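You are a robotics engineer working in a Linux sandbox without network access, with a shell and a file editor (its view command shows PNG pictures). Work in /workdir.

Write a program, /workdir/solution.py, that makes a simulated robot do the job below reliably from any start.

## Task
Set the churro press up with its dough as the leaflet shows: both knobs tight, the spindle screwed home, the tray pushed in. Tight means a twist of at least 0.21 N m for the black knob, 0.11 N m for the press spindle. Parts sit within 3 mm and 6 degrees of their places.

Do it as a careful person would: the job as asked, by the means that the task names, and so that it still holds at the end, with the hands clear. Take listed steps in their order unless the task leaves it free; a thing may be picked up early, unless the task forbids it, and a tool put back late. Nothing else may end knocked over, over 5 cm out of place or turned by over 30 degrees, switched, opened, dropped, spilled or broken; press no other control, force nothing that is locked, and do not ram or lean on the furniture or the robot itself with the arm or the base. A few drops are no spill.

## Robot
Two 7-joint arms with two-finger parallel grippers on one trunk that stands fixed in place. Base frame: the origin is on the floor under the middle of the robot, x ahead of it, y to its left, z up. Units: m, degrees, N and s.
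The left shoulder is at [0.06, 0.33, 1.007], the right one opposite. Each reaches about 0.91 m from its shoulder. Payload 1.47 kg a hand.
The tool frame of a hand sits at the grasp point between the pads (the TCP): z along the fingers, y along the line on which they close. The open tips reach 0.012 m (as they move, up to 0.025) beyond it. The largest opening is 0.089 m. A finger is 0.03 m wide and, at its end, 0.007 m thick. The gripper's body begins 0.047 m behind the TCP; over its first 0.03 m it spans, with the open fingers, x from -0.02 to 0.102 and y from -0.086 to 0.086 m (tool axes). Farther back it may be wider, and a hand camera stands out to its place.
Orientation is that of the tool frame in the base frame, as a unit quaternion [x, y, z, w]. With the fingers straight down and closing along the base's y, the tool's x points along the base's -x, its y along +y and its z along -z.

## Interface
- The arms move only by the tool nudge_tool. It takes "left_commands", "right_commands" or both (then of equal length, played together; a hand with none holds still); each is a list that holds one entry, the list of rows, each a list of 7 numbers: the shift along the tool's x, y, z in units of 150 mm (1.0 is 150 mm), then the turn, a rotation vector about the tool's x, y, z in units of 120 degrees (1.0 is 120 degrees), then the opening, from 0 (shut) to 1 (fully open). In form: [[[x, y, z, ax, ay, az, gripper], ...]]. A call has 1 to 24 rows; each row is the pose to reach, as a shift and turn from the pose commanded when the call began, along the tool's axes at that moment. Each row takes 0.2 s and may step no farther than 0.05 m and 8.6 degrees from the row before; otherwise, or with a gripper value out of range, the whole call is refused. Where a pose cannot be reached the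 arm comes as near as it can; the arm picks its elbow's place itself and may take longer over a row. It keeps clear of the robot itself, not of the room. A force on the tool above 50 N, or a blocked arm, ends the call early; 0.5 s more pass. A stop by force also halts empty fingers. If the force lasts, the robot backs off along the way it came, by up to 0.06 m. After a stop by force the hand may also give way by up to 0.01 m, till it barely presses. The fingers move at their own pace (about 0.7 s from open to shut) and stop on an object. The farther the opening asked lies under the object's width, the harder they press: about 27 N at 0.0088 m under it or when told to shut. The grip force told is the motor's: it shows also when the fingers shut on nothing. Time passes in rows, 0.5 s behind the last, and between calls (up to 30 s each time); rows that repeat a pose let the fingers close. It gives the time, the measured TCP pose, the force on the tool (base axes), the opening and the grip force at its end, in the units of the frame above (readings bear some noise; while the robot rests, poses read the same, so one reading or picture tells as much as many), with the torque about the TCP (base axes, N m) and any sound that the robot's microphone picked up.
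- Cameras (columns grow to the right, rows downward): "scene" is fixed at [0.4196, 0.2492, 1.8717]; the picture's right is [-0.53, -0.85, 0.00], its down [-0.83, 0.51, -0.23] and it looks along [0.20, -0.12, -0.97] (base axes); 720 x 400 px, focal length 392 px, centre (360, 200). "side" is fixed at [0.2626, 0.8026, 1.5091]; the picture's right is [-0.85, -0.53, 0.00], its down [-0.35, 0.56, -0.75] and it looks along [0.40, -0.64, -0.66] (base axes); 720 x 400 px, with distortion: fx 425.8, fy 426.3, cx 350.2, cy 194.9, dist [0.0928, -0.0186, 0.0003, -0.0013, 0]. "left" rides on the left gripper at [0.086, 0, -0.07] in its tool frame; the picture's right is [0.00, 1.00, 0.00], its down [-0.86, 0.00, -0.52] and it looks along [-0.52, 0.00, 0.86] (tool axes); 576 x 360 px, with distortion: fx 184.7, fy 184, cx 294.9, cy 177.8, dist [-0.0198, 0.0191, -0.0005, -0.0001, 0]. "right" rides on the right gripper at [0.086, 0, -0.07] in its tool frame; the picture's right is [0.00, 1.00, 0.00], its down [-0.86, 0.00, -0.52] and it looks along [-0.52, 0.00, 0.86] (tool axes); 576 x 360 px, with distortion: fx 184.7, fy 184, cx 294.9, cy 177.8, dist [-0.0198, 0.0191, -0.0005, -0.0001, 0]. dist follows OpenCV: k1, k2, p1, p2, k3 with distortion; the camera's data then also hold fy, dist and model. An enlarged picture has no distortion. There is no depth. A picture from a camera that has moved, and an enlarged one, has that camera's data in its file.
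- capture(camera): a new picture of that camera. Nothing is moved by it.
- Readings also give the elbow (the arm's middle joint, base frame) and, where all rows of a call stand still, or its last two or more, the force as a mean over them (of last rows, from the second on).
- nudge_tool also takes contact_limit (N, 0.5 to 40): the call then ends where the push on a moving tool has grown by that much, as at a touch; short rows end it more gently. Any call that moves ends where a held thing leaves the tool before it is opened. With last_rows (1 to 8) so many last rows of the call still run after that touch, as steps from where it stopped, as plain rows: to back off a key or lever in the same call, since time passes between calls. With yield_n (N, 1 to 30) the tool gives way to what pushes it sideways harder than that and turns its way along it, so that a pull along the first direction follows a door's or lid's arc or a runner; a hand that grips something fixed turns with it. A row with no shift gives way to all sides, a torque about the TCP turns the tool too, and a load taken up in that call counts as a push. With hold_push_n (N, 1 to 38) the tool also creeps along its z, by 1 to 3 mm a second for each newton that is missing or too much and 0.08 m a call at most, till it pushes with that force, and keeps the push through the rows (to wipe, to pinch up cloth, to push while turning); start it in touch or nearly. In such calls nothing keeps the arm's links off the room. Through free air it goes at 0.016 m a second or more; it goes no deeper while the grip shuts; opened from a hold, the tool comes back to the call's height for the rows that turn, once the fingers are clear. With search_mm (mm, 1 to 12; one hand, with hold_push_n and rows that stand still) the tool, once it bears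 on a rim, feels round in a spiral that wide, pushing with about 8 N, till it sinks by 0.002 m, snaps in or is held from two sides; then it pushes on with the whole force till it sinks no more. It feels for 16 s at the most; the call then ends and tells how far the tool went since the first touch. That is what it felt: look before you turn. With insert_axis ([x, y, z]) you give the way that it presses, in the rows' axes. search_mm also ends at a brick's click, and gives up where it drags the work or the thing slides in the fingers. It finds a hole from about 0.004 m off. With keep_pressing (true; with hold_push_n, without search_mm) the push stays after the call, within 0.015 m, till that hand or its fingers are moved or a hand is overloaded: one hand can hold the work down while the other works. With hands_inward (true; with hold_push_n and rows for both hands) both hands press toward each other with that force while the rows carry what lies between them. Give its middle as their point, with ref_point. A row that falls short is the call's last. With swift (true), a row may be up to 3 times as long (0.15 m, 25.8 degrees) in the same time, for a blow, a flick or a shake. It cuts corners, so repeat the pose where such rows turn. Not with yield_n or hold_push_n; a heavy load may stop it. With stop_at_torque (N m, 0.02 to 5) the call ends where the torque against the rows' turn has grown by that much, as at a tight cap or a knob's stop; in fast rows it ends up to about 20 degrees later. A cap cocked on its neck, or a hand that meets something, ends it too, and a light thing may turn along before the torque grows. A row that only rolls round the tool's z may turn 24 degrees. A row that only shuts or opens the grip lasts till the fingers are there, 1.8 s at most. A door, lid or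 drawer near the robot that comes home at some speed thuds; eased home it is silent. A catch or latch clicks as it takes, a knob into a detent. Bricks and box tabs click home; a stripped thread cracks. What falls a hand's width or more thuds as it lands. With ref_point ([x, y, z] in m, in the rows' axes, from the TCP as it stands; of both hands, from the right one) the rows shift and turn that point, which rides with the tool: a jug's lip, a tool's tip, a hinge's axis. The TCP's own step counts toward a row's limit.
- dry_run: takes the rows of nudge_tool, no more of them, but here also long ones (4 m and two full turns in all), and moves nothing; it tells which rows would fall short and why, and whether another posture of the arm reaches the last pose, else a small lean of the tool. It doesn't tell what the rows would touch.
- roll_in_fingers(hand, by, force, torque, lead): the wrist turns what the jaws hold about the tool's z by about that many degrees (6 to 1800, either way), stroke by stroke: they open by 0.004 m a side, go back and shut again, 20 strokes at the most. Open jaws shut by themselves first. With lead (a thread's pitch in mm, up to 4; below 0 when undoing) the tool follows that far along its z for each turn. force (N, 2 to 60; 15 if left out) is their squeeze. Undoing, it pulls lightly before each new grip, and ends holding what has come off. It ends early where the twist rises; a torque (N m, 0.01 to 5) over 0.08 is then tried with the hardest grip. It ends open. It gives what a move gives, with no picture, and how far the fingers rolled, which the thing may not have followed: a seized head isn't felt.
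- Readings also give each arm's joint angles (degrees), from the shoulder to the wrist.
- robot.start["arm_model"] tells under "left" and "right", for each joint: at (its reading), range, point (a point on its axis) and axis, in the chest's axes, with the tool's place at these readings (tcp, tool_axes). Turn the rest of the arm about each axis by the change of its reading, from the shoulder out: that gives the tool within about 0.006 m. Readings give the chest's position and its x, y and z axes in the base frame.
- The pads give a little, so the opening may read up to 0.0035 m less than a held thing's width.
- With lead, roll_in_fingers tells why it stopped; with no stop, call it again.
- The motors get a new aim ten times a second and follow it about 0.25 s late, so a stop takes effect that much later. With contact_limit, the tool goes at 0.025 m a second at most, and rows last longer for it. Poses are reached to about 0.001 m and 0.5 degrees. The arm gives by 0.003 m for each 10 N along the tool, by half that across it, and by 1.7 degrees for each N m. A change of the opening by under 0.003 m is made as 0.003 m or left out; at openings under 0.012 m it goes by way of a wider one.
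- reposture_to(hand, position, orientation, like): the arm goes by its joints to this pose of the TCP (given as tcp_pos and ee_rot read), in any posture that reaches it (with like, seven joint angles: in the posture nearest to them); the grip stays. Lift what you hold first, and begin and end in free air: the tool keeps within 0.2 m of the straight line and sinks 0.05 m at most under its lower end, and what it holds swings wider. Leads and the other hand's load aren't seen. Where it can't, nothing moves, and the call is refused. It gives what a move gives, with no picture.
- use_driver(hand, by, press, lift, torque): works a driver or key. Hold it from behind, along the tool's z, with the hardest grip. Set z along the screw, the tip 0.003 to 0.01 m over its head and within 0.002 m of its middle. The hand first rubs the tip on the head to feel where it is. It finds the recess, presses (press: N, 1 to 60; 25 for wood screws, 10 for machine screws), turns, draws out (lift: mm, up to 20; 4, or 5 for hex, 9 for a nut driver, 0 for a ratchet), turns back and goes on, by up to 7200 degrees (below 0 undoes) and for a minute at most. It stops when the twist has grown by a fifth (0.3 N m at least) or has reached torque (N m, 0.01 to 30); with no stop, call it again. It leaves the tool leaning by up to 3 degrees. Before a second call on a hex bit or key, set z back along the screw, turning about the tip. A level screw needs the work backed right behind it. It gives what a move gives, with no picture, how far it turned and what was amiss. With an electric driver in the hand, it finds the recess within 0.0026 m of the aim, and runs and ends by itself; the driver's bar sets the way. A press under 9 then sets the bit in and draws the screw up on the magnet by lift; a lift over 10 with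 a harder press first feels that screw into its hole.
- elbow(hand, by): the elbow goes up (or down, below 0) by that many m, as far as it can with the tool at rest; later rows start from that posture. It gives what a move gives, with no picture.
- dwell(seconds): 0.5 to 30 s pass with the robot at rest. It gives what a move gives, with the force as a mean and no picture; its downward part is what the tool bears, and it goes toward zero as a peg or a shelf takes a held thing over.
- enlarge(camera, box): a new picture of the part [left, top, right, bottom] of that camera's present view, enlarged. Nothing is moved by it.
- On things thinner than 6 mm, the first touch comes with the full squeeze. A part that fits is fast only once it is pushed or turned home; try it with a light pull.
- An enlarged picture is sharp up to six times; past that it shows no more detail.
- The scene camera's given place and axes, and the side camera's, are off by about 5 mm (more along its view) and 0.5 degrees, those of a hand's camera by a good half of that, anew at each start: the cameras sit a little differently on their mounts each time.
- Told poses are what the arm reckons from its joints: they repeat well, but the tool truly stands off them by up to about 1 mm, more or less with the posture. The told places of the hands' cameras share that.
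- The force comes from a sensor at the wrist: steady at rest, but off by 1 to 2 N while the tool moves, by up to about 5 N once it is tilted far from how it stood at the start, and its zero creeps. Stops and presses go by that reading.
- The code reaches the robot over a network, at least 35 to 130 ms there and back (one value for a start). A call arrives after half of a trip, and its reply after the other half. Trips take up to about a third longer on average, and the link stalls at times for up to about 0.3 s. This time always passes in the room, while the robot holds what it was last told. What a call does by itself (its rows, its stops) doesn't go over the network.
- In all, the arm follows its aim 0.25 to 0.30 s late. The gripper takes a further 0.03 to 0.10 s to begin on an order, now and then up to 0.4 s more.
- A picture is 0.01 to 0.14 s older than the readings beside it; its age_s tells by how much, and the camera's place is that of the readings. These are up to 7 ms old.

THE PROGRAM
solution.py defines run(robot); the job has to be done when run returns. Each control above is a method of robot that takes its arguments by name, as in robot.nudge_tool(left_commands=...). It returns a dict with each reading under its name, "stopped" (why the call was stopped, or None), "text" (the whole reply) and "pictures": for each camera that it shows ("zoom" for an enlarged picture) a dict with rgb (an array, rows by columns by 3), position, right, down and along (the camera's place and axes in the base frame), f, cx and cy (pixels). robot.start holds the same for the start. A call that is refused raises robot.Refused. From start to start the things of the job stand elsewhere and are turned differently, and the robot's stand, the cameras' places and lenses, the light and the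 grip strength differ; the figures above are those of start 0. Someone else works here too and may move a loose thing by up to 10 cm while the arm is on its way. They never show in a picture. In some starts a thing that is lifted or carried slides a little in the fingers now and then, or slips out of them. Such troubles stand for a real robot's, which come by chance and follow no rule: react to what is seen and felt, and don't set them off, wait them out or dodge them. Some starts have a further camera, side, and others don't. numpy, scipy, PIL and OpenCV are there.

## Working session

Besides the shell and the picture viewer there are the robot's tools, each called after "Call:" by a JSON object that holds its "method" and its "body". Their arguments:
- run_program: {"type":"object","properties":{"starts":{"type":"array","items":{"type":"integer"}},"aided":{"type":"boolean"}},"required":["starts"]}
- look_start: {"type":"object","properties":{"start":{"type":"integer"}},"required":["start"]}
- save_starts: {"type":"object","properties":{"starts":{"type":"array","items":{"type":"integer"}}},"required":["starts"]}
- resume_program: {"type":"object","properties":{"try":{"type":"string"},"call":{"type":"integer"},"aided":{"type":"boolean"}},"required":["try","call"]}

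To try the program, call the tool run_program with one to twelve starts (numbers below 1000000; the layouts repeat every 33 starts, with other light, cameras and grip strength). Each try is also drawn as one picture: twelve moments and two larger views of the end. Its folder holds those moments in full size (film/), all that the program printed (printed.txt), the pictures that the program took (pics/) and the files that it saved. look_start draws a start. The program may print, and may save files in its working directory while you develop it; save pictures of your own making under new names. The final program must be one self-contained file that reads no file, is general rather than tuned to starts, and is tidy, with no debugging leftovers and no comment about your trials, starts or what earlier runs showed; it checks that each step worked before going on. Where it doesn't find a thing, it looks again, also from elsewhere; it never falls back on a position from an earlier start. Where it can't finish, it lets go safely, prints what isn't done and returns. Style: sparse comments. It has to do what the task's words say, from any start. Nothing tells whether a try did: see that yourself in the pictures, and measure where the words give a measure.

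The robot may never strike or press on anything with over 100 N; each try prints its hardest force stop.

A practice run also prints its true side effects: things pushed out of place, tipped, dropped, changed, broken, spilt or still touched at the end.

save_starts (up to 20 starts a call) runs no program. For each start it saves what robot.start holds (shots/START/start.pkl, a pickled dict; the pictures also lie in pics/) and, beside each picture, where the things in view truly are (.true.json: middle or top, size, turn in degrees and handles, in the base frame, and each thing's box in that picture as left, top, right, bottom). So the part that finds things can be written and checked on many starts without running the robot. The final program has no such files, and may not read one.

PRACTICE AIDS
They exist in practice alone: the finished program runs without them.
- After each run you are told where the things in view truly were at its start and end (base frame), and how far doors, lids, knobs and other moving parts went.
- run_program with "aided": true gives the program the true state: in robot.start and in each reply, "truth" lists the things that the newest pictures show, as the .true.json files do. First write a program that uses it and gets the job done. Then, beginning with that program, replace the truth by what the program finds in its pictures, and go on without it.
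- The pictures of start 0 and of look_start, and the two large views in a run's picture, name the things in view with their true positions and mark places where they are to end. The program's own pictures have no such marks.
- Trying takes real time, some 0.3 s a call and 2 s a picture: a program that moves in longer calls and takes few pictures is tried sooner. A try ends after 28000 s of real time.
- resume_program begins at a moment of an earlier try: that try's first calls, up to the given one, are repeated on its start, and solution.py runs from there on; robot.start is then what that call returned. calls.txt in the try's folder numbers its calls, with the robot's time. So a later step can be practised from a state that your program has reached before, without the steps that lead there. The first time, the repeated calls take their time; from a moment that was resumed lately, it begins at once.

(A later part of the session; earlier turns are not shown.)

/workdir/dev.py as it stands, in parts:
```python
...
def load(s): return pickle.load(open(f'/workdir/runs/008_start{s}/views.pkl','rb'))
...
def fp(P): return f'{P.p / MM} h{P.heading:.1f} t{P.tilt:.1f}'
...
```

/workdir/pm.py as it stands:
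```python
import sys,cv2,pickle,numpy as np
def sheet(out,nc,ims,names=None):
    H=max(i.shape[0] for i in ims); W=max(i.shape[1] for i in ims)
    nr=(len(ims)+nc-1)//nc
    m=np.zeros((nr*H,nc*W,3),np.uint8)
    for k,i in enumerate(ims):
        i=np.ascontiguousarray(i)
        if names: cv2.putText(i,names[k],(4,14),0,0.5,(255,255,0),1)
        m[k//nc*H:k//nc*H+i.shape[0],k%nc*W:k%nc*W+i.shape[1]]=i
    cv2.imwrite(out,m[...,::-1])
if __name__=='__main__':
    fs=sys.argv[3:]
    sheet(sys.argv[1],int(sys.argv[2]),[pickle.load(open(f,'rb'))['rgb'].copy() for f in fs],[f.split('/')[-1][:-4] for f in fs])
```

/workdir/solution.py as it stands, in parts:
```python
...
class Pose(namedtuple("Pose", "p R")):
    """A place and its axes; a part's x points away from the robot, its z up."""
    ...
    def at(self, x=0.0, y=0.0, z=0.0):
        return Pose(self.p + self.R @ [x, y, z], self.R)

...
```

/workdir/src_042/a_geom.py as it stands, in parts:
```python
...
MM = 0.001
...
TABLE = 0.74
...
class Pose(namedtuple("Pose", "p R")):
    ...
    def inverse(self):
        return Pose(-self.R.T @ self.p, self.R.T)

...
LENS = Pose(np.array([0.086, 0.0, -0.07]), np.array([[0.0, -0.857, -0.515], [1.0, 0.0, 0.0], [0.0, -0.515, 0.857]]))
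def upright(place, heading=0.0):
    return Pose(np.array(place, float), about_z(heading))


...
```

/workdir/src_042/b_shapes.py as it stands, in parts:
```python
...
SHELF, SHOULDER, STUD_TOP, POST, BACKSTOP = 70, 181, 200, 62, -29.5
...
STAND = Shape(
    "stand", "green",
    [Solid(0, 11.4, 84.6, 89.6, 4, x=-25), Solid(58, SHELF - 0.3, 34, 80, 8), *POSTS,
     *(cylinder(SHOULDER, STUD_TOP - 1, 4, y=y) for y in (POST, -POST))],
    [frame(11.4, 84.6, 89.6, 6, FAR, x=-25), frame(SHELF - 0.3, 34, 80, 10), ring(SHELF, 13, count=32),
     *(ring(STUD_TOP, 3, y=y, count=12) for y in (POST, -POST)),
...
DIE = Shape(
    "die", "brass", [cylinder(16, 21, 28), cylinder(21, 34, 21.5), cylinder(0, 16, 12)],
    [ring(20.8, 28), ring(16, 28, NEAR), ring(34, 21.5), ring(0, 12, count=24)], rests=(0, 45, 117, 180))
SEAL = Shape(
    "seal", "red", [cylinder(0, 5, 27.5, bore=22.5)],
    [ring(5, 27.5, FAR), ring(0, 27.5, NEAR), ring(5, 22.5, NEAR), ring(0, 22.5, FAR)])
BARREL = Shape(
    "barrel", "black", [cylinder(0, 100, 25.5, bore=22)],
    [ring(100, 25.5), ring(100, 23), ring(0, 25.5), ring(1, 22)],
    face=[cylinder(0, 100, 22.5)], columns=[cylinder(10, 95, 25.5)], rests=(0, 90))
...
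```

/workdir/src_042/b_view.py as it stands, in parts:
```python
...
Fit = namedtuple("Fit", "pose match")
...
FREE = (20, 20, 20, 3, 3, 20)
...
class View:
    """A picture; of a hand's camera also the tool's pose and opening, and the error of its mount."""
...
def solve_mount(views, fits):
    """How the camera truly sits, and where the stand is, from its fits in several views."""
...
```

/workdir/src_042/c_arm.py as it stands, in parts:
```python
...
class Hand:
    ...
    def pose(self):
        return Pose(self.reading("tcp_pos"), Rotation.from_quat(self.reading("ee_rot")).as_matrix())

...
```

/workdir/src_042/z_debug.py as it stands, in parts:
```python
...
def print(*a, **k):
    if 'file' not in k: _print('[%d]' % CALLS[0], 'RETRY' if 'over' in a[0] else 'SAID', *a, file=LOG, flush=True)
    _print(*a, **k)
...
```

```bash
cd /workdir && sed -n '303,760p' src/d_job.py
```

```text
        for turn in turning_grips(shape, pose):
            room = room_at(turn.pick, turn.thick)
            if room > 0:
                turns.append(turn._replace(worth=turn.worth + min(room, 0.005) - 0.02 * (room < 0.001)))
        for tilt, _, pick, thick, lean in sorted(turns, key=lambda turn: (turn.tilt, -turn.worth)):
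            if not hand.chain.gets_to(pick, around):
                continue
            held, places = pick.inverse() @ pose, []
            into_block = shape is SPINDLE and tilt == 0 and thing.stood
            for spot, heading in itertools.product([thing.stood.p] if into_block else spots, range(-180, 180, 15)):
                rest = shape.lying(spot, leaning(heading, lean) @ held.R)
                place = rest @ held.inverse()
                room, outward = room_at(place, thick), rest.R[:, 2] @ ahead(hand.facing(spot))
                if room > 0.004:
                    places.append((min(room, 0.03) - 0.01 * outward - 5e-5 * abs(heading), place))
            for _, place in sorted(places, key=lambda item: -item[0])[:10]:
                if hand.chain.gets_to(place, around):
                    return pick, place, thick
        raise Failed(f"the {shape.name} lies where the fingers cannot take it")

    def turn_over(self, hand, thing, pose):
        pose = pose.raised(max(0.0, TABLE + thing.shape.depth(pose.R) - pose.p[2]))
        pick, place, thick = self.plan_turn(hand, thing, pose)
        hand.set_gap(thick + 0.011)
        hand.travel(hand.perch(pick))
        self.lower(hand, pick)
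        if hand.pose.p[2] > pick.p[2] + 0.003:
            raise Retry(f"the fingers met something on the way to the {thing.shape.name}")
        self.grasp(hand, thing, GRIPS[DOUGH].thick * MM if thing is self.dough else thick)
        hand.bear(pick.raised(0.04), 0.015)
        hand.bear(hand.perch(pick), 0.025)
        hand.travel(hand.perch(place))
        hand.load.way.append(hand.pose)
        self.lower(hand, place.raised(-0.003))
        if not hand.holds(hand.load.thick) or hand.pose.p[2] > place.p[2] + 0.006:
            raise Retry(f"the {thing.shape.name} did not come down where it should")
        hand.set_gap(thick + 0.012)
        hand.load, thing.pose = None, upright((place @ pick.inverse() @ pose).p)
        hand.go(place.raised(0.08), step=0.015)
        hand.go(hand.perch(place))

    @staticmethod
    def lower(hand, tool):
        """Brings the hand down to a pose, feeling its way over the last stretch."""
        hand.go(tool.raised(0.08), step=0.025)
        hand.go(tool.raised(0.035), step=0.015)
        hand.move(tool, step=0.003, contact_limit=4)

    # ------------------------------------------------------------ taking

    def plan(self, hand, thing, seat):
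        """The grip with most room and reach at both ends."""
        shape, grip = thing.shape, GRIPS[thing.shape]
        around = self.scenery(but=[thing, self.block, self.dish] if thing.floor > TABLE else [thing])
        posts = [(STAND, hand.stand)] if shape in (DIE, SEAL, BARREL) else []
        turns = (0, -30) if shape in THREADS else (0,)

        def rated(pose, heading, lean, side, gap, scenery):
            tool = tool_on(pose, grip, heading, lean, side)
            room = min(clearance(tool, gap * MM, scenery), hand.chain.slack(tool.raised(0.03)) - 0.015, 0.018)
            return room - 2e-5 * abs(wrapped(heading - hand.facing(pose.p)))

        def near(pose, step):
            first = hand.facing(pose.p) + wrapped(pose.heading - hand.facing(pose.p), step)
            return first + step * np.arange(-(70 // step), 70 // step + 1)

        plans = []
        for (rank, lean), side in itertools.product(enumerate(grip.leans), (1, -1) if shape is SEAL else (1,)):
            if shape in (YOKE, TRAY):
                pairs = [([thing.pose.heading + turn], [seat.heading + turn])
                         for turn in (range(-70, 71, 10) if shape is YOKE else [90])]
            else:
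                ends = seat.heading + np.arange(-8, 9, 2) if posts else near(seat, 5)
                pairs = [(near(thing.pose, shape.period or 5), ends)]
            for starts, ends in pairs:
                room, start = max((rated(thing.pose, h, lean, side, grip.wide, around), h) for h in starts)
                space, end = max((min(rated(seat, h + turn, lean, side, grip.loose, posts) for turn in turns), h)
                                 for h in ends)
                opening = np.clip(grip.wide * MM + 2 * (room - 0.004), grip.loose * MM, grip.wide * MM)
                plans.append((min(room, space + 0.006) + 0.1 * (room + space) - 0.001 * rank,
                              Plan(lean, side, start, end, opening)))
        return max(plans)[1]

    def take(self, hand, thing, seat):
        """Grips a part; gives its pose in the tool's frame and the heading it is to be set down with."""
        thing.trust -= 1
        if thing.trust < 0 or not self.find(hand, thing):
            thing.trust = -1
            self.recover(hand, thing)
        shape, grip = thing.shape, GRIPS[thing.shape]
        entry = hand.stand @ seat.raised(LEVELS[shape].entry * MM - seat.p[2])
        lean, side, start, end, opening = self.plan(hand, thing, entry)
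        pose, above = thing.pose.raised(hand.stand.p[2] - TABLE), shape.height - grip.height * MM
        goal = tool_on(pose, grip, start, lean, side)
        hand.set_gap(opening)
        hand.go(goal.raised(CRUISE + 0.03 - goal.p[2]))
        hand.go(goal.raised(above + 0.02), step=0.025)
        pose = self.sight_loose(hand, shape, pose, 0.012)
        goal = tool_on(pose, grip, start + wrapped(pose.heading - thing.pose.heading) * (shape.period > 0), lean, side)
        hand.go(goal.raised(above + 0.006))
        hand.move(goal, step=0.005, contact_limit=5)
        short = hand.pose.p[2] - goal.p[2]
        if short > 0.0033:
            raise Retry(f"the fingers met something on the way to the {shape.name}")
        pose = self.sight_loose(hand, shape, pose.raised(max(0.0, short - 0.0007)), 0.004)
        goal = tool_on(pose, grip, hand.heading, lean, side)
        if apart(goal.p, hand.pose.p) > 1.2 * MM:
            hand.move(goal, step=0.005, contact_limit=5)
        self.grasp(hand, thing, grip.thick * MM)
        thing.stood = thing.stood or pose
        if not shape.period:
            pose = upright(pose.p, hand.heading)
        heading = entry.heading if shape.period == 180 else wrapped(end - hand.heading + pose.heading)
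        held = hand.pose.inverse() @ pose
        return held if grip.aside else Pose(held.p * [1, 0, 1], held.R), heading

    @staticmethod
    def grasp(hand, thing, thick):
        wide = hand.opening
        hand.set_gap(GRIPS[thing.shape].shut * MM)
        if not hand.holds(thick):
            hand.set_gap(wide)
            raise Retry(f"the fingers missed the {thing.shape.name}")
        hand.load = Load(thing, [hand.pose], thick)

    @staticmethod
    def sight_loose(hand, shape, pose, reach):
        fit = hand.look(pose.raised(shape.height * 0.8).p, shape.width * 1.3 + 2 * reach).fit(shape, pose, reach, 5)
        if fit.match < 0.5:
            raise Retry(f"the {shape.name} is not where it was")
        return upright([*fit.pose.p[:2], pose.p[2]], fit.pose.heading)

    def sight_held(self, hand, shape, held, others=()):
        """Measures how the part sits in the fingers; if it has slid, then downward."""
        if not hand.holds(hand.load.thick):
            raise Retry(f"the {shape.name} has left the fingers")
        pose, shape = hand.pose @ held, SQUEEZED_DOUGH if shape is DOUGH else shape
        view = hand.look(pose.at(z=shape.height * 0.8).p, shape.width * 1.3 + 0.016)

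        def fitted(start):
            fit = view.level(shape, start, -np.arange(0, 0.02, 0.004), (1, 1, 5, 0, 1.5, 2), others)
            slid = not -0.0025 < fit.pose.p[2] - start.p[2] < 0.004
            return fit if slid else view.refine(shape, start, (2, 2, 0, 0, 0.3, 2), others)

        fit = fitted(pose)
        if fit.match < 0.75 or fit.pose.p[2] < pose.p[2] - 0.002:
            fit = best(fit, fitted(view.sweep(shape, pose, 0.006, 6, 0, others)))
        if fit.match < 0.4:
            raise Retry(f"the {shape.name} is not in the fingers as it was")
        return hand.pose.inverse() @ fit.pose

    # ------------------------------------------------------------ placing

    def carry(self, hand, thing, seat, held, heading):
        """Lifts a part and carries it high over its seat."""
        hand.bear(hand.pose.raised(0.035), 0.01)
        held = self.sight_held(hand, thing.shape, held)
        hand.bear(hand.pose.raised(CRUISE - (hand.pose @ held).p[2]), 0.025)
        hand.bear(upright([*(hand.stand @ seat).p[:2], CRUISE], heading) @ held.inverse(), 0.025)

    def insert(self, hand, thing, seat, unslid, heading):
        """Lines the part up over its seat and lowers it; where it meets a rim, it tries again."""
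        shape, levels = thing.shape, LEVELS[thing.shape]

        def foot(height):
            return upright((hand.stand @ seat).p, heading).raised(height * MM - seat.p[2])

        for _ in range(3):
            held = unslid
            for height in (levels.entry + 14, levels.entry + 7):
                held = self.sight_held(hand, shape, held)
                self.sight_stand(hand, [(shape, hand.pose @ held)])
                hand.go(foot(height) @ held.inverse(), step=0.02)
            hand.settle(held.p, foot(levels.entry + 2.5).p)
            hand.move(hand.pose.raised(foot(levels.release - 3).p[2] - hand.pose.world(unslid.p)[2]),
                      step=0.003, contact_limit=5)
            missing = hand.pose.world(held.p)[2] - foot(levels.release).p[2]
            if self.start_thread(hand, hand.pose.world(held.p)) if shape in THREADS else missing < 0.003:
                return
            hand.go(hand.pose.raised(0.018 + foot(levels.entry).p[2] - hand.pose.world(held.p)[2]), step=0.005)
        raise Retry(f"the {shape.name} does not go into its place")

    @staticmethod
    def start_thread(hand, axis):
        """Gives a part its first turn; tells whether it then holds against a light pull."""
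        hand.swing(axis, -30, -UP * 0.3 * MM, hand.opening)
        before = hand.pose
        holds = hand.move(before.raised(0.014), step=0.002, contact_limit=4) and hand.gap > 0.01
        if holds:
            hand.move(before, step=0.002)
            hand.load.thing.turned = 30.0
        return holds

    def sight_fitted(self, hand, thing, seat):
        """Where a part sits on the stand, in the stand's frame."""
        shape = thing.shape
        stand = self.sight_stand(hand, [(shape, hand.stand @ seat)] if not thing.seat else ())
        pose, others = stand @ seat, [(STAND, stand)] + self.fitted(stand, but=thing)
        view = hand.look(pose.at(z=shape.height).p, shape.width * 1.3 + 0.016)
        heights = [0] if shape is TRAY else np.arange(-0.004, 0.013, 0.004)
        swept = view.sweep(shape, pose, 0.005 if shape is DOUGH else 0.003, 30 * (shape in THREADS), 0, others)
        fit = best(*(view.level(shape, start, heights, (2, 2, 5, 0.5, 0.5, 10), others) for start in (pose, swept)))
        return Fit(stand.inverse() @ fit.pose, fit.match)

    @staticmethod
    def let_go(hand):
        grip = GRIPS[hand.load.thing.shape]
        hand.set_gap(hand.load.thick + (grip.loose - grip.thick) * MM)
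        hand.load = None
        hand.go(hand.pose.raised(0.04), step=0.02)

    def seated(self, hand, thing, seat):
        """Tells whether a part is seen to sit in its place, and notes just where."""
        fit = self.sight_fitted(hand, thing, seat)
        if (fit.match > 0.55 and abs(fit.pose.p[2] - seat.p[2]) < 0.006
                and apart(fit.pose.p, seat.p) < (0.005 if thing is self.dough else 0.003)):
            thing.seat = upright([*fit.pose.p[:2], seat.p[2]], fit.pose.heading)
        return bool(thing.seat)

    def fit_part(self, hand, thing, x=0.0, y=0.0):
        """Puts a part in its place on the stand, unless it has slipped into it already."""
        seat = upright([x, y, LEVELS[thing.shape].seat * MM])
        if not hand.stand:
            self.calibrate(hand)
        near = thing.trust < 0 and thing.pose and apart(thing.pose.p, hand.stand.p) < 0.13
        if thing.trust < TRUST or thing is self.tray:
            self.hover(hand, (hand.stand @ seat).p, 0.03 if near and thing is not self.tray else 0.12)
            self.sight_stand(hand)
        if near and thing is self.seal:
            self.ease_seal(hand)
        if near and self.seated(hand, thing, seat):
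            return
        held, heading = self.take(hand, thing, seat)
        if thing is self.tray:
            self.slide_in(hand, seat, held)
        else:
            self.carry(hand, thing, seat, held, heading)
            self.insert(hand, thing, seat, held, heading)
        self.let_go(hand)
        if thing is not self.seal:
            hand.set_gap(max(hand.opening, 0.05))
        thing.pose, thing.trust = hand.stand @ seat, -1
        if not self.seated(hand, thing, seat):
            raise Retry(f"the {thing.shape.name} is not seen in its place")

    def ease_seal(self, hand):
        """The seal may hang on the die's boss; the shut fingers go round just over the boss and sweep it off."""
        def tool(x, y, z=0.09):
            return grip_pose(hand.stand.at(x, y, z).p, hand.stand.heading, 38, 0)

        hand.set_gap(0)
        self.lower(hand, tool(0, 0))
        hand.play([(tool(0.017 * x, 0.016 * y), 0) for x, y, _ in map(ahead, range(0, 420, 20))], contact_limit=5)
        hand.move(tool(0, 0))
        hand.go(tool(0, 0, 0.14))
        hand.set_gap(0.05)

    def slide_in(self, hand, seat, held):
        """Sets the tray down between the rails, a little short of the backstop, and pushes it in."""
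        def tool(x, y, z):
            return hand.stand.at(x, y, z) @ held.inverse()

        def sighted(*others):
            """The tray's double rim gives its place well but not its height, which is kept as gripped."""
            seen = hand.pose @ self.sight_held(hand, TRAY, held, others)
            return hand.pose.inverse() @ seen.raised(hand.pose.world(held.p)[2] - seen.p[2])

        hand.bear(hand.pose.raised(0.04), 0.01)
        held = sighted()
        for y in (hand.stand.local(hand.pose.world(held.p))[1], 0):
            hand.bear(tool(-0.124, y, 0.04), 0.02)
        held = sighted()
        hand.bear(tool(-0.124, 0, 0.029), 0.01)
        if hand.move(tool(seat.p[0] - 0.02, 0, 0.029), step=0.005, contact_limit=4):
            raise Retry("the tray met something on its way in")
        held = sighted((STAND, hand.stand))
        self.sight_stand(hand, [(TRAY, hand.pose @ held)])
        hand.settle(held.p, hand.stand.at(seat.p[0] - 0.02, 0, 0.023).p)
        hand.move(hand.pose.raised(-0.014), step=0.003, contact_limit=3)
        for leeway in (0.002, 0.0035, 0.005):
            hand.move(hand.pose.moved(hand.stand.R @ [0.002, 0, 0.001]))
            hand.move(hand.pose.moved(hand.stand.R @ [0.024, 0, 0]), step=0.002, contact_limit=3.5)
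            if hand.stand.local(hand.pose.world(held.p))[0] > seat.p[0] - leeway:
                return
        raise Retry("the tray sticks short of the backstop")

    def centre_dough(self, hand):
        """The dough drops the last stretch and may land off the middle; the barrel's wall eases it back."""
        grip = GRIPS[BARREL]
        for _ in range(2):
            off = self.dough.seat.p * [1, 1, 0]
            if np.linalg.norm(off) < 0.0022:
                return
            if not hand.stand:
                self.calibrate(hand)
            pose, away = hand.stand @ self.barrel.seat, -hand.stand.R @ off / np.linalg.norm(off)
            plan = self.plan(hand, self.barrel, pose)
            tool = tool_on(pose, grip, plan.end, plan.lean)
            self.take_turn(hand)
            hand.set_gap(grip.loose * MM)
            hand.travel(hand.perch(tool))
            self.lower(hand, tool)
            hand.set_gap(0)
            middle = hand.pose.moved((hand.stand.p - pose.p) * [1, 1, 0])
            way = [middle.raised(0.0015), middle.moved(0.0025 * away + 0.0015 * UP), middle.raised(0.0015), middle]
            hand.play([(pose, 0) for pose in way for _ in range(4)])
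            hand.set_gap(grip.loose * MM)
            hand.go(hand.pose.raised(0.06), step=0.02)
            for thing in (self.barrel, self.dough):
                self.seated(hand, thing, upright(thing.seat.p * UP))

    # ------------------------------------------------------------ screwing

    def screw(self, hand, thing):
        """Runs a part down its thread, tightens it and checks that it is home."""
        shape, thread = thing.shape, THREADS[thing.shape]
        grip = GRIPS[shape]._replace(height=thread.pads)
        self.take_turn(hand)
        if not hand.stand:
            self.calibrate(hand)

        def height():
            return (thread.home + thread.pitch * max(0.0, thread.length - thing.turned) / 360) * MM

        def tool(heading):
            return tool_on(upright([*axis[:2], hand.stand.p[2] + height()]), grip, heading, lean)

        axis = (hand.stand @ thing.seat).p
        first, middle, last = (hand.facing(axis) + side * thread.stroke / 2 for side in (1, 0, -1))
        for lean in range(30, 58, 2):
            if min(map(hand.chain.slack, (tool(first).raised(0.03), tool(last), tool(middle).raised(0.06)))) > 0.025:
                break
        hand.set_gap(grip.wide * MM)
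        if apart(hand.pose.p, axis) > 0.02:
            hand.go(tool(middle).raised(0.06).moved(-0.1 * ahead(middle)))
        hand.go(tool(middle).raised(0.06))
        pose = self.sight_thread(hand, thing, height())
        axis = hand.stand.world(pose.p)
        goal = tool(first - (first - hand.stand.heading - pose.heading) % shape.period)
        hand.go(goal.raised(0.03))
        if hand.move(goal, step=0.005, contact_limit=5):
            raise Retry(f"the fingers met something on the way to the {shape.name}")
        self.wind(hand, thing, axis, lambda: tool(first))
        hand.set_gap(grip.wide * MM)
        hand.go(hand.pose.raised(0.03), step=0.015)
        hand.go(tool(middle).raised(0.06))
        pose = self.sight_thread(hand, thing, thread.home * MM)
        if thing.turned < thread.length - 120:
            if pose.p[2] < (thread.home + 3.5) * MM:
                thing.turned = thread.length - 45
            raise Retry(f"the {shape.name} stops short of home")
        thing.seat = upright([*thing.seat.p[:2], thread.home * MM], pose.heading)
        hand.go(hand.pose.moved(-0.1 * ahead(middle)))

    @staticmethod
    def wind(hand, thing, axis, stroke_start):
        """Turns a part by strokes, at last in small steps, until the twist is firm twice running."""
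        thread, grip = THREADS[thing.shape], GRIPS[thing.shape]
        zero, probes, firm = hand.twist(axis, 4), 0, 0
        for _ in range(200):
            before, rest = hand.heading, thread.length - thing.turned
            swung = wrapped(stroke_start().heading - hand.aim.heading)
            if swung > thread.stroke - 2:
                hand.swing(axis, swung, stroke_start().p - hand.aim.swung(UP * swung, axis).p, grip.wide * MM)
                zero = hand.twist(axis, 4) if rest < 200 else zero
                continue
            feeling = rest < 45 or probes > 0
            turn = min(thread.stroke - swung, 4 if feeling else rest - 40)
            stopped = hand.swing(axis, -turn, -UP * thread.pitch * MM * turn / 360, 0,
                                 **({} if feeling else {"stop_at_torque": 0.2}))
            thing.turned += wrapped(before - hand.heading)
            probes = 4 if stopped else probes - 1
            if not hand.holds(grip.thick * MM) or rest < -200:
                break
            if feeling:
                twist = hand.twist(axis, 3) - zero
                firm = firm + 1 if twist > thread.tight * (1 if rest > -90 else 0.85) else 0
                if firm == 2:
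                    return
        thing.turned = min(thing.turned, thread.length - 45)
        raise Retry(f"the {thing.shape.name} does not follow the fingers")

    def sight_thread(self, hand, thing, height):
        """Where a part is on its thread; if clearly higher than thought, its turns are counted anew."""
        thread = THREADS[thing.shape]
        fit = self.sight_fitted(hand, thing, upright([*thing.seat.p[:2], height]))
        if fit.match < 0.4:
            raise Retry(f"the {thing.shape.name} is not to be seen on its thread")
        if fit.match > 0.7 and fit.pose.p[2] > height + 0.0055:
            thing.turned = max(0.0, thread.length - 360 * (fit.pose.p[2] / MM - thread.home) / thread.pitch)
        return fit.pose

    # ------------------------------------------------------------ the whole

    def steps(self):
        """The leaflet's steps, each as a name and a function."""
        left, right, step = self.left, self.right, functools.partial
        for thing in (self.die, self.seal, self.barrel):
            yield f"fit the {thing.shape.name}", step(self.fit_part, left, thing)
        yield "put the dough in", step(self.fit_part, right, self.dough)
        yield "centre the dough", step(self.centre_dough, left)
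        yield "put the piston in", step(self.fit_part, left, self.piston)
        yield "fit the yoke", step(self.fit_part, right, self.yoke)
        for knob, side, y in zip(self.knobs, ("left", "right"), (POST, -POST)):
            yield f"put the {side} knob on", step(self.fit_part, right, knob, y=y * MM)
        for knob, side in zip(self.knobs, ("left", "right")):
            yield f"tighten the {side} knob", step(self.screw, left, knob)
        yield "put the spindle in", lambda: self.fit_part(left, self.spindle, *self.yoke.seat.p[:2])
        yield "screw the spindle home", step(self.screw, left, self.spindle)
        yield "push the tray in", step(self.fit_part, right, self.tray, x=BACKSTOP * MM)

    def put_back(self, hand):
        """Empties a hand: what it still holds goes back the way it came."""
        if hand.load:
            thing, way, thick = hand.load
            for pose in way[:0:-1]:
                if hand.holds(thick):
                    hand.move(pose, step=0.025)
            if hand.holds(thick):
                hand.move(way[0].raised(-0.002), step=0.004, contact_limit=3)
            else:
                thing.pose, thing.trust = upright([*hand.pose.p[:2], TABLE]), -1
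            self.let_go(hand)
        elif hand.squeeze > 0.8:
            hand.set_gap(hand.gap + 0.01)

    def persist(self, step):
        for _ in range(7):
            try:
                for hand in (self.left, self.right):
                    self.put_back(hand)
                return step()
            except (Retry, self.robot.Refused) as trouble:
                print(f"Starting this step over: {trouble}.")
        raise Failed("seven attempts went wrong")

    def stand_clear(self):
        for action, hand in itertools.product((self.put_back, self.park), (self.left, self.right)):
            with contextlib.suppress(Retry, self.robot.Refused):
                action(hand)


def run(robot):
    job = Job(robot)
    steps = list(job.steps())
    try:
        while steps:
            job.persist(steps[0][1])
            steps.pop(0)
        print("The churro press is set up.")
    except Failed as reason:
        print(f"Stopping: {reason}. Not done: {'; '.join(name for name, _ in steps)}.")
    finally:
        job.stand_clear()
```

```bash
cd /workdir && nproc && cat > t61.py <<'E'
import os
os.environ['OMP_NUM_THREADS']='1'; os.environ['OPENBLAS_NUM_THREADS']='1'
from dev import *
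from multiprocessing import Pool
cv2.setNumThreads(1)
def sets(run):
    fs=sorted(glob.glob(f'/workdir/runs/{run}/pics/*_zoom.json'),key=lambda f:int(os.path.basename(f).split('_')[0]))
    D=[json.load(open(f)) for f in fs]
    H=np.array([np.array(d['position'])+0.3*np.array(d['along']) for d in D])
    for i in range(len(fs)-3):
        if np.abs(H[i:i+4]-H[i]).max()<0.006 and np.dot(D[i]['along'],D[i+2]['along'])<0.99 and abs(H[i][2]-TABLE-SHELF*MM)<0.005:
            yield fs[i:i+4],H[i]
def view(f):
    d=json.load(open(f)); d['rgb']=cv2.imread(f[:-5]+'.png')[...,::-1].copy()
    v=View(d); v.tool=v.eye@LENS.inverse(); v.gap=0.0887; return v
def one(run):
    out=[]
    for k,(fs,h) in enumerate(sets(run)):
        views=[view(f) for f in fs]
        n=int(os.path.basename(fs[0]).split('_')[0])
        stand=views[0].fit(STAND,upright([*h[:2],TABLE],0),0.012,40,0,FREE).pose
        stand=upright([*stand.p[:2],TABLE],stand.heading)
        fitted=lambda st:[(s,st@upright([0,0,z*MM])) for s,z in((DIE,54),(SEAL,75),(BARREL,80))] if n>60 and 'start30' not in run or n>100 else []
        fits=[v.fit(STAND,stand,0.018,3,0.009,FREE,fitted(stand)) for v in views]
        for _ in range(2):
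            mount,stand,e=solve_mount(views,fits)
            for i,v in enumerate(views):
                true=View(v.picture,mount,v.tool,v.gap)
                fit=true.fit(STAND,stand,0.004,doubt=FREE,others=fitted(stand))
                fits[i]=Fit(v.eye@true.eye.inverse()@fit.pose,fit.match)
        mount,stand,e=solve_mount(views,fits)
        out.append((run,n,e,[f.match for f in fits],stand.p/MM,mount.p/MM,[(v.eye.p,v.eye.R,f.pose.p,f.pose.R) for v,f in zip(views,fits)]))
    return out
if __name__=='__main__':
    runs=[os.path.basename(r) for p in('035','039','042','033','031') for r in sorted(glob.glob(f'/workdir/runs/{p}_*'))]
    with Pool(os.cpu_count()) as p: R=sum(p.map(one,runs,1),[])
    pickle.dump(R,open('/workdir/calib.pkl','wb'))
    print(len(R)); 
    for r in sorted(R,key=lambda r:-r[2])[:30]: print(r[0],r[1],round(r[2],2),np.array(r[3]),r[4],r[5])
    print(np.percentile([r[2] for r in R],[10,50,75,90,95]))
E
timeout 570 python3 t61.py
```

```text
2
113
042_start30 67 0.93 [0.92 0.91 0.92 0.85] [721.8   94.85 740.44] [0.5  0.06 2.83]
042_start30 39 0.88 [0.91 0.91 0.93 0.84] [721.81  94.97 740.42] [0.39 0.27 2.92]
042_start30 11 0.88 [0.91 0.89 0.95 0.86] [721.73  94.86 740.8 ] [0.58 0.3  2.53]
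042_start30 53 0.85 [0.91 0.9  0.93 0.86] [722.    95.16 740.18] [0.17 0.13 3.19]
042_start30 25 0.82 [0.91 0.91 0.93 0.87] [721.71  94.75 740.92] [0.54 0.16 2.45]
042_start30 81 0.8 [0.92 0.91 0.93 0.83] [721.64  94.9  740.46] [0.58 0.34 2.81]
035_start41 9 0.79 [0.91 0.86 0.96 0.83] [704.01 146.81 739.78] [ 3.73 -0.8  -0.39]
042_start23 9 0.76 [0.87 0.88 0.95 0.86] [720.87 125.86 739.97] [-2.24  2.98  0.18]
033_start41 9 0.76 [0.9  0.89 0.95 0.81] [703.96 147.14 739.65] [ 3.63 -0.59 -0.32]
039_start41 9 0.75 [0.88 0.87 0.95 0.83] [703.89 147.06 739.8 ] [ 3.81 -0.56 -0.44]
035_start70 130 0.71 [0.77 0.79 0.86 0.79] [707.37 104.02 739.7 ] [-2.89  0.79 -3.01]
042_start24 134 0.51 [0.84 0.87 0.79 0.86] [718.29 142.5  740.15] [-2.21  1.97  0.14]
035_start68 142 0.49 [0.85 0.87 0.82 0.8 ] [680.84  78.12 739.79] [ 4.47  1.2  -3.62]
031_start16 136 0.41 [0.87 0.87 0.87 0.88] [703.84  68.97 739.92] [0.75 0.74 8.34]
031_start15 130 0.4 [0.84 0.78 0.81 0.84] [729.25 130.73 739.72] [-0.71  2.15 -1.54]
031_start14 133 0.4 [0.69 0.72 0.7  0.7 ] [755.31 101.51 739.79] [-1.86  0.    1.86]
031_start19 133 0.39 [0.81 0.76 0.8  0.74] [735.72  79.42 739.7 ] [ 1.09  0.4  -4.85]
039_start80 136 0.38 [0.84 0.77 0.82 0.81] [755.28 103.52 739.81] [1.86 1.55 1.16]
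039_start81 131 0.38 [0.84 0.82 0.87 0.82] [730.77 129.28 740.06] [-1.32 -0.68  0.32]
042_start29 131 0.36 [0.85 0.82 0.82 0.84] [733.46  94.75 739.95] [-1.81 -1.79 -2.14]
031_start18 137 0.36 [0.78 0.77 0.82 0.85] [721.34  85.28 739.82] [ 3.11 -2.09  2.6 ]
042_start26 137 0.35 [0.78 0.81 0.73 0.75] [669.57  81.98 739.55] [ 1.7   0.58 -1.45]
039_start86 123 0.35 [0.8  0.84 0.69 0.76] [671.26 129.99 739.21] [-1.87 -3.75  0.22]
039_start88 153 0.34 [0.82 0.87 0.88 0.81] [655.64 114.12 739.91] [ 1.19  2.41 -3.62]
031_start13 133 0.34 [0.75 0.81 0.65 0.76] [665.3  104.   739.53] [-0.81  0.64  0.75]
031_start20 134 0.33 [0.86 0.9  0.81 0.81] [673.24 128.88 740.02] [-0.55 -1.98 -4.27]
031_start13 11 0.33 [0.78 0.83 0.83 0.73] [662.17 103.99 739.67] [-1.63 -2.18 -6.77]
035_start77 126 0.32 [0.63 0.75 0.73 0.74] [687.77 101.91 739.94] [ 0.87  1.69 -3.64]
039_start79 11 0.3 [0.89 0.88 0.92 0.83] [663.87 104.67 740.17] [-0.62  0.07  1.17]
039_start85 11 0.3 [0.84 0.83 0.87 0.8 ] [732.57  78.98 739.97] [ 4.5  -1.75 -0.54]
[0.13 0.2  0.3  0.51 0.8 ]
```

```bash
cd /workdir && cmp solution.py sol_042.py && cat > t62.py <<'E'
from dev import *
R=pickle.load(open('/workdir/calib.pkl','rb'))
class V: pass
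def un(r):
    vs=[];fs=[]
    for ep,eR,p,Rr in r[6]:
        v=V(); v.eye=Pose(ep,eR); vs.append(v); fs.append(Fit(Pose(p,Rr),1))
    return vs,fs
seen=set()
for r in sorted(R,key=lambda r:-r[2])[:16]:
    key=(r[0].split('start')[1])
    if key in seen: continue
    seen.add(key)
    vs,fs=un(r)
    m,s,e=solve_mount(vs,fs)
    print(r[0],r[1],'err',round(e,2),'mount',m.p/MM,Rotation.from_matrix(m.R).as_rotvec(degrees=True),fp(s))
    for v,f in zip(vs,fs):
        t=(v.eye@m)@v.eye.inverse()@f.pose
        d=t.at(z=SHELF*MM).p-s.at(z=SHELF*MM).p
        print('    res in camera axes',(d@v.eye.R)/MM,'turn',Rotation.from_matrix(s.R.T@t.R).as_rotvec(degrees=True),'along',v.eye.R[:,2])
    for k in range(4):
        m2,s2,e2=solve_mount(vs[:k]+vs[k+1:],fs[:k]+fs[k+1:])
        print('    without',k,round(e2,2),m2.p/MM,Rotation.from_matrix(m2.R).as_rotvec(degrees=True),fp(s2))
E
python3 t62.py
```

```text
042_start30 67 err 0.93 mount [0.5  0.06 2.83] [ 0.29  0.15 -0.14] [721.8   94.85 740.44] h-8.4 t0.0
    res in camera axes [-0.49  0.06  0.19] turn [0.1  0.04 0.17] along [ 0. -0. -1.]
    res in camera axes [-0.22  0.38  0.89] turn [0.13 0.16 0.1 ] along [-0.05  0.09 -0.99]
    res in camera axes [ 3.04 -0.98  0.09] turn [-0.34  0.07 -0.23] along [ 0.34 -0.12 -0.93]
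    res in camera axes [-0.21 -0.21 -1.12] turn [ 0.21 -0.14  0.18] along [ 0.15  0.05 -0.99]
    without 0 1.01 [ 0.59 -0.02  2.76] [ 0.27  0.12 -0.11] [721.76  94.66 740.66] h-8.5 t0.0
    without 1 0.85 [0.84 1.04 3.03] [ 0.23  0.15 -0.13] [720.64  94.08 740.31] h-8.4 t0.0
    without 2 0.49 [ 0.34 -0.14  3.14] [ 0.28  0.2  -0.05] [721.92  95.   740.03] h-8.5 t0.0
    without 3 0.96 [0.16 0.25 2.76] [ 0.35  0.11 -0.15] [722.15  95.2  740.23] h-8.4 t0.0
035_start41 9 err 0.79 mount [ 3.73 -0.8  -0.39] [-0.01  0.07  0.18] [704.01 146.81 739.78] h3.5 t0.0
    res in camera axes [ 1.71 -1.13 -0.72] turn [-0.35 -0.12 -0.07] along [-0. -0. -1.]
    res in camera axes [0.25 0.08 0.16] turn [-0.06  0.03  0.04] along [-0.06  0.09 -0.99]
    res in camera axes [-1.32  0.81  1.27] turn [0.15 0.07 0.01] along [ 0.34 -0.09 -0.94]
    res in camera axes [-0.13  0.19 -0.22] turn [ 0.03  0.01 -0.04] along [ 0.14  0.06 -0.99]
    without 0 0.56 [ 3.82 -0.85 -0.73] [0.02 0.09 0.11] [703.93 146.92 739.85] h3.6 t0.0
    without 1 0.95 [ 4.33 -2.02  0.08] [0.01 0.1  0.1 ] [705.34 146.52 739.56] h3.6 t0.0
    without 2 0.56 [ 3.62 -0.67 -0.4 ] [-0.04  0.07  0.03] [703.78 146.71 739.99] h3.7 t0.0
    without 3 0.9 [ 2.4  -1.91  0.06] [-0.02  0.    0.2 ] [705.75 147.1  739.15] h3.6 t0.0
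042_start23 9 err 0.76 mount [-2.24  2.98  0.18] [ 0.12 -0.26 -0.44] [720.87 125.86 739.97] h-13.4 t0.0
    res in camera axes [-0.02 -0.14  0.19] turn [0.04 0.02 0.  ] along [ 0.   -0.01 -1.  ]
    res in camera axes [-0.13  0.15 -0.25] turn [-0.09  0.11 -0.01] along [-0.05  0.09 -0.99]
    res in camera axes [ 2.67 -0.31  0.18] turn [-0.12  0.03 -0.24] along [ 0.34 -0.11 -0.93]
    res in camera axes [-0.78 -0.27  0.18] turn [0.23 0.11 0.13] along [ 0.14  0.06 -0.99]
    without 0 0.89 [-2.15  2.87  0.22] [ 0.12 -0.28 -0.4 ] [720.9  125.86 740.02] h-13.5 t0.0
    without 1 0.7 [-3.04  4.37 -0.07] [ 0.11 -0.11 -0.22] [719.47 125.84 739.88] h-13.7 t0.0
    without 2 0.25 [-2.26  2.94  0.09] [ 0.11 -0.23 -0.11] [720.96 125.99 740.07] h-13.7 t0.0
    without 3 0.67 [-2.36  1.67  0.35] [ 0.09 -0.34 -0.38] [722.02 125.26 739.96] h-13.6 t0.0
035_start70 130 err 0.71 mount [-2.89  0.79 -3.01] [ 0.24 -0.13 -0.15] [707.37 104.02 739.7 ] h-26.6 t0.0
    res in camera axes [ 0.13 -0.1   0.45] turn [-0.05  0.04 -0.01] along [ 0.  0. -1.]
    res in camera axes [-0.32  0.03 -0.35] turn [ 0.03 -0.07  0.03] along [-0.  0. -1.]
    res in camera axes [ 0.62  0.09 -1.68] turn [-0.19 -0.01 -0.4 ] along [ 0.3   0.2  -0.93]
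    res in camera axes [-0.13  0.12  1.67] turn [-0.02  0.04  0.13] along [ 0.04  0.15 -0.99]
    without 0 0.82 [-2.9   0.61 -2.81] [ 0.21 -0.12 -0.16] [707.34 104.06 739.84] h-26.6 t0.0
    without 1 0.74 [-3.21  1.8  -3.2 ] [ 0.27 -0.12 -0.1 ] [706.64 103.38 739.54] h-26.7 t0.0
    without 2 0.48 [-2.84  0.6  -3.72] [ 0.26 -0.12  0.04] [707.65 104.18 739.94] h-26.7 t0.0
    without 3 0.54 [-2.78  0.37 -2.64] [ 0.19 -0.15 -0.17] [707.58 103.98 739.76] h-26.6 t0.0
042_start24 134 err 0.51 mount [-2.21  1.97  0.14] [ 0.    0.14 -0.05] [718.29 142.5  740.15] h-3.9 t0.0
    res in camera axes [ 0.04 -0.01 -0.32] turn [ 0.04 -0.01 -0.05] along [-0.  0. -1.]
    res in camera axes [-0.01 -0.15 -0.86] turn [ 0.03 -0.19 -0.06] along [ 0.1  -0.01 -0.99]
    res in camera axes [ 0.15 -0.14  0.28] turn [0.08 0.02 0.09] along [ 0.28  0.2  -0.94]
    res in camera axes [-0.35  0.3   1.44] turn [-0.12  0.11  0.04] along [ 0.04  0.15 -0.99]
    without 0 0.55 [-2.11  2.05 -0.12] [ 0.    0.13 -0.11] [718.2  142.44 740.13] h-3.8 t0.0
    without 1 0.44 [-2.03  2.43 -0.2 ] [ 0.04  0.15 -0.07] [718.23 142.11 740.09] h-3.9 t0.0
    without 2 0.6 [-2.17  2.04  0.48] [-0.    0.14  0.01] [718.15 142.48 740.02] h-4.0 t0.0
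    without 3 0.25 [-2.44  1.24  0.46] [-0.05  0.13 -0.05] [718.7  142.87 740.18] h-4.0 t0.0
035_start68 142 err 0.49 mount [ 4.47  1.2  -3.62] [-0.05  0.03  0.05] [680.84  78.12 739.79] h6.1 t0.0
    res in camera axes [ 0.16 -0.05  0.02] turn [-0.07 -0.04 -0.03] along [-0. -0. -1.]
    res in camera axes [ 0.14 -0.21 -0.94] turn [ 0.   -0.18 -0.05] along [-0.11  0.01 -0.99]
    res in camera axes [-0.48  0.   -0.02] turn [0.14 0.04 0.11] along [ 0.29  0.2  -0.94]
    res in camera axes [0.04 0.34 1.34] turn [-0.15  0.04 -0.07] along [ 0.04  0.15 -0.99]
    without 0 0.57 [ 4.36  1.19 -3.61] [-0.05  0.06  0.05] [680.83  78.15 739.82] h6.1 t0.0
    without 1 0.41 [ 4.38  1.14 -3.88] [-0.03  0.04  0.01] [680.82  78.33 739.82] h6.2 t0.0
    without 2 0.54 [ 4.61  1.24 -3.78] [-0.04  0.    0.05] [680.92  78.05 739.91] h6.1 t0.0
    without 3 0.29 [ 4.35  1.02 -3.41] [-0.1   0.06  0.05] [680.83  78.14 739.83] h6.2 t0.0
031_start16 136 err 0.41 mount [0.75 0.74 8.34] [ 0.01 -0.11 -0.06] [703.84  68.97 739.92] h0.2 t0.0
    res in camera axes [ 0.04 -0.03  0.09] turn [ 0.   -0.02  0.01] along [ 0.  0. -1.]
    res in camera axes [ 0.01 -0.16 -0.65] turn [-0.05 -0.1  -0.03] along [-0.06  0.01 -1.  ]
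    res in camera axes [-0.05  0.12 -0.19] turn [0.06 0.05 0.02] along [ 0.3   0.19 -0.93]
    res in camera axes [-0.02  0.19  1.25] turn [-0.08  0.02 -0.06] along [ 0.05  0.15 -0.99]
    without 0 0.49 [0.72 0.75 8.41] [ 0.02 -0.1  -0.06] [703.85  68.99 739.93] h0.2 t0.0
    without 1 0.38 [0.37 0.95 8.06] [ 0.03 -0.08 -0.04] [703.5   69.02 739.94] h0.2 t0.0
    without 2 0.44 [0.88 0.71 8.03] [ 0.02 -0.13  0.03] [703.95  68.99 740.08] h0.1 t0.0
    without 3 0.18 [0.8  0.45 8.52] [-0.02 -0.09 -0.06] [704.03  68.87 739.99] h0.2 t0.0
031_start15 130 err 0.4 mount [-0.71  2.15 -1.54] [ 0.07 -0.1   0.09] [729.25 130.73 739.72] h-6.6 t0.0
    res in camera axes [-0.17 -0.13  0.4 ] turn [-0.1   0.08  0.02] along [-0.01 -0.   -1.  ]
    res in camera axes [ 0.68 -0.    0.15] turn [-0.18  0.07 -0.03] along [ 0.16 -0.01 -0.99]
    res in camera axes [-0.69  0.21  0.04] turn [-0.04  0.04  0.09] along [ 0.29  0.21 -0.93]
    res in camera axes [ 0.32  0.11 -0.72] turn [ 0.08  0.07 -0.15] along [ 0.04  0.14 -0.99]
    without 0 0.42 [-0.88  1.79 -1.57] [ 0.03 -0.07  0.14] [729.32 130.67 739.92] h-6.7 t0.0
    without 1 0.36 [-0.42  0.99 -1.21] [ 0.04 -0.07  0.07] [730.17 131.37 739.71] h-6.6 t0.0
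    without 2 0.37 [-0.79  2.09 -1.65] [ 0.04 -0.11 -0.04] [729.3  130.58 739.87] h-6.5 t0.0
    without 3 0.18 [-0.44  3.46 -1.84] [ 0.11 -0.15  0.1 ] [728.13 130.41 739.65] h-6.6 t0.0
031_start14 133 err 0.4 mount [-1.86  0.    1.86] [-0.03  0.27  0.11] [755.31 101.51 739.79] h-14.6 t0.0
    res in camera axes [ 0.28 -0.11 -0.09] turn [-0.05  0.07 -0.02] along [-0.   -0.01 -1.  ]
    res in camera axes [ 0.28 -0.17 -0.26] turn [-0.07 -0.06 -0.02] along [ 0.15 -0.02 -0.99]
    res in camera axes [-1.17  0.46  0.06] turn [0.09 0.05 0.12] along [ 0.3   0.19 -0.93]
    res in camera axes [ 0.01 -0.05  0.35] turn [0.1  0.18 0.06] along [ 0.04  0.15 -0.99]
    without 0 0.42 [-1.6  -0.12  1.69] [-0.06  0.24  0.05] [755.18 101.49 739.88] h-14.5 t0.0
    without 1 0.38 [-2.02 -0.75  1.9 ] [-0.03  0.31  0.08] [755.71 102.16 739.77] h-14.6 t0.0
    without 2 0.19 [-1.9   0.08  1.72] [-0.03  0.25 -0.01] [755.37 101.44 739.98] h-14.5 t0.0
    without 3 0.4 [-1.12  0.45  1.91] [-0.03  0.2   0.14] [754.88 101.03 739.78] h-14.6 t0.0
```

```bash
cd /workdir && cat src/c_arm.py
```

```text
# ---------------------------------------------------------------- arms

class Chain:
    """The kinematics of one arm."""
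    EASY = np.radians([0, 30, 0, 100, 0, 30, 0])

    def __init__(self, start, side):
        model = start["arm_model"][side]
        chest, axes = np.array(start["chest position"]), np.array(start["chest axes"])
        self.zero = np.radians(model["at"])
        self.low, self.high = np.radians(np.array(model["range"]) + [8, -8]).T
        self.points = np.array(model["point"]) @ axes + chest
        self.axes = np.array(model["axis"]) @ axes
        self.tool = Pose(np.array(model["tcp"]) @ axes + chest, (np.array(model["tool_axes"]) @ axes).T)
        self.shoulder = self.points[1]
        self.wrist = self.tool.R.T @ (self.points[5] - self.tool.p)
        self.span = np.linalg.norm(self.points[3] - self.points[1]) + np.linalg.norm(self.points[5] - self.points[3])

    def slack(self, pose):
        """How far the arm is from full stretch at this pose."""
        x, y, z = pose.R.T @ (self.shoulder - pose.p)
        return self.span - math.hypot(z - self.wrist[2], math.hypot(x, y) - math.hypot(*self.wrist[:2]))

    def forward(self, joints):
        link, points, axes = ORIGIN, [], []
        for point, axis, angle in zip(self.points, self.axes, np.degrees(joints - self.zero)):
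            points.append(link.world(point))
            axes.append(link.R @ axis)
            link = link.swung(axes[-1] * angle, points[-1])
        return link @ self.tool, np.array(points), np.array(axes)

    def posture(self, goal):
        """Joint angles near the easy posture that reach the goal."""
        joints = self.EASY.copy()
        for i in range(45):
            pose, points, axes = self.forward(joints)
            error = np.r_[goal.p - pose.p, 0.3 * np.radians(turn_of(goal.R @ pose.R.T))]
            J = np.vstack([np.cross(axes, pose.p - points).T, 0.3 * axes.T])
            inverse = J.T @ np.linalg.inv(J @ J.T + 1e-4 * np.eye(6))
            step = inverse @ error + (np.eye(7) - inverse @ J) @ (self.EASY - joints) * (0.2 if i < 35 else 0)
            joints = np.clip(joints + step * min(1.0, 0.3 / (abs(step).max() + 1e-9)), self.low, self.high)
        return np.degrees(joints)

    def gets_to(self, goal, things):
        """Whether the joints reach the goal with the forearm clear of these things."""
        pose, points, _ = self.forward(np.radians(self.posture(goal)))
        return pose.miss(goal) < 0.003 and room_for(np.linspace(points[3], points[5], 8), 0.07, things) > 0


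class Hand:
    """One arm with its gripper and camera."""

    def __init__(self, robot, side):
        self.robot, self.side = robot, side
        self.state = robot.start
        self.chain = Chain(robot.start, side)
        self.lens = robot.start["pictures"][side]
        self.mount, self.stand, self.load = ORIGIN, None, None
        self.aim, self.opening = self.pose, self.gap

    def reading(self, name):
        return np.array(self.state[f"{self.side}_{name}"], float)

    @property
    def pose(self):
        return Pose(self.reading("tcp_pos"), Rotation.from_quat(self.reading("ee_rot")).as_matrix())

    @property
    def heading(self):
        return wrapped(self.pose.heading + 180)

    @property
    def gap(self):
        return float(self.reading("finger_gap"))

    @property
    def squeeze(self):
        return float(self.reading("grip_force"))

    def facing(self, place):
        """The heading from the shoulder to a place."""
        return math.degrees(math.atan2(*(place - self.chain.shoulder)[1::-1]))

    def play(self, rows, start=None, **options):
        """Runs rows of (pose, opening); tells why they were cut short, if they were."""
        back = (start or self.pose).inverse()
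        commands = []
        for pose, opening in rows:
            step = back @ pose
            commands.append([float(v) for v in (*step.p / 0.15, *turn_of(step.R) / 120, min(1.0, opening / FULL_GAP))])
        self.state = self.robot.nudge_tool(**{f"{self.side}_commands": [commands]}, **options)
        self.aim = rows[-1][0] if start and not self.state["stopped"] else self.pose
        return self.state["stopped"]

    def move(self, goal, step=0.035, **options):
        """A straight move in even rows; tells why it was cut short, if it was."""
        for _ in range(8):
            start = self.pose
            count = max(1, math.ceil(np.linalg.norm(goal.p - start.p) / step),
                        math.ceil(np.linalg.norm(turn_of(goal.R @ start.R.T)) / 7))
            rows = [(start.toward(goal, min(1.0, (i + 1) / count)), self.opening) for i in range(count + 1)]
            stopped = self.play(rows[:24], **options)
            if stopped or count <= 24:
                break
        return stopped

    def swing(self, axis, turn, shift, opening, **options):
        """Sets the fingers, then turns about an upright axis and shifts on the way.

        Swings follow on from the commanded pose, since a part on its thread drags the hand off it.
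        """
        self.opening = opening
        shares = np.linspace(0, 1, 1 + max(1, math.ceil(abs(turn) / 7.8)))
        rows = [(self.aim.swung(UP * turn * share, axis).moved(shift * share), opening) for share in shares]
        return self.play(rows, self.aim, **options)

    def go(self, goal, step=0.035):
        """A move through free air."""
        for _ in range(3):
            stopped = self.move(goal, step)
            if stopped or self.pose.miss(goal) < 0.003:
                break
        if stopped or self.pose.miss(goal) > 0.008:
            raise Retry(f"the {self.side} hand did not get there ({stopped})")

    def bear(self, goal, step):
        """A move with a load, noted for the way back."""
        self.go(goal, step)
        self.load.way.append(goal)

    def settle(self, point, place):
        """Brings a point of the tool's frame down to a place. Joints stick in tiny moves, so it corrects from above."""
        self.go(self.pose.moved(place - self.pose.world(point)), step=0.01)
        for leeway in np.linspace(0.35, 0.65, 8) * MM:
            if apart(self.pose.world(point), place) > leeway:
                goal = self.pose.moved(place - self.pose.world(point))
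                self.play([(goal.raised(height), self.opening) for height in (0.008, 0.008, 0, 0)])

    def travel(self, goal):
        """A long move, high over the table, into an easy posture."""
        try:
            self.state = self.robot.reposture_to(
                hand=self.side, position=goal.p.tolist(), orientation=Rotation.from_matrix(goal.R).as_quat().tolist(),
                like=self.chain.posture(goal).tolist())
        except self.robot.Refused:
            self.go(goal)

    def perch(self, tool):
        """A pose high over this one, drawn back toward the shoulder as far as the reach demands."""
        high = tool.raised(TABLE + 0.32 - tool.p[2])
        for _ in range(30):
            if self.chain.slack(high) < 0.02:
                high = high.moved(-0.01 * ahead(self.facing(high.p)))
        return high

    def holds(self, thick):
        return self.squeeze > 0.8 and abs(self.gap - thick) < min(0.005, thick / 2)

    def set_gap(self, opening):
        self.opening = opening
        self.play([(self.pose, opening)] * 2)

    def twist(self, axis, count):
        """The torque about an upright axis, as a mean of some readings."""
        total = 0.0
        for i in range(count):
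            if i:
                self.state = self.robot.dwell(seconds=0.5)
            total += (self.reading("moment") + np.cross(self.pose.p - axis, self.reading("contact_force")))[2]
        return total / count

    def look(self, point=None, size=None):
        """A picture that spans this size round the point, or the camera's whole field."""
        height, width = self.lens["rgb"].shape[:2]
        box = [0, 0, width, height]
        if point is not None:
            x, y, z = (self.pose @ LENS @ self.mount).local(point)
            half = np.clip(self.lens["f"] * size / 2 / z, height / 12, height / 2) * np.array([width / height, 1])
            middle = np.array([x, y]) * self.lens["f"] / z + [self.lens["cx"], self.lens["cy"]]
            middle = np.clip(middle, half, [width, height] - half)
            box = [int(round(v)) for v in (*(middle - half), *(middle + half))]
        picture = self.robot.enlarge(camera=self.side, box=box)["pictures"]["zoom"]
        return View(picture, self.mount, self.pose, self.gap)
```

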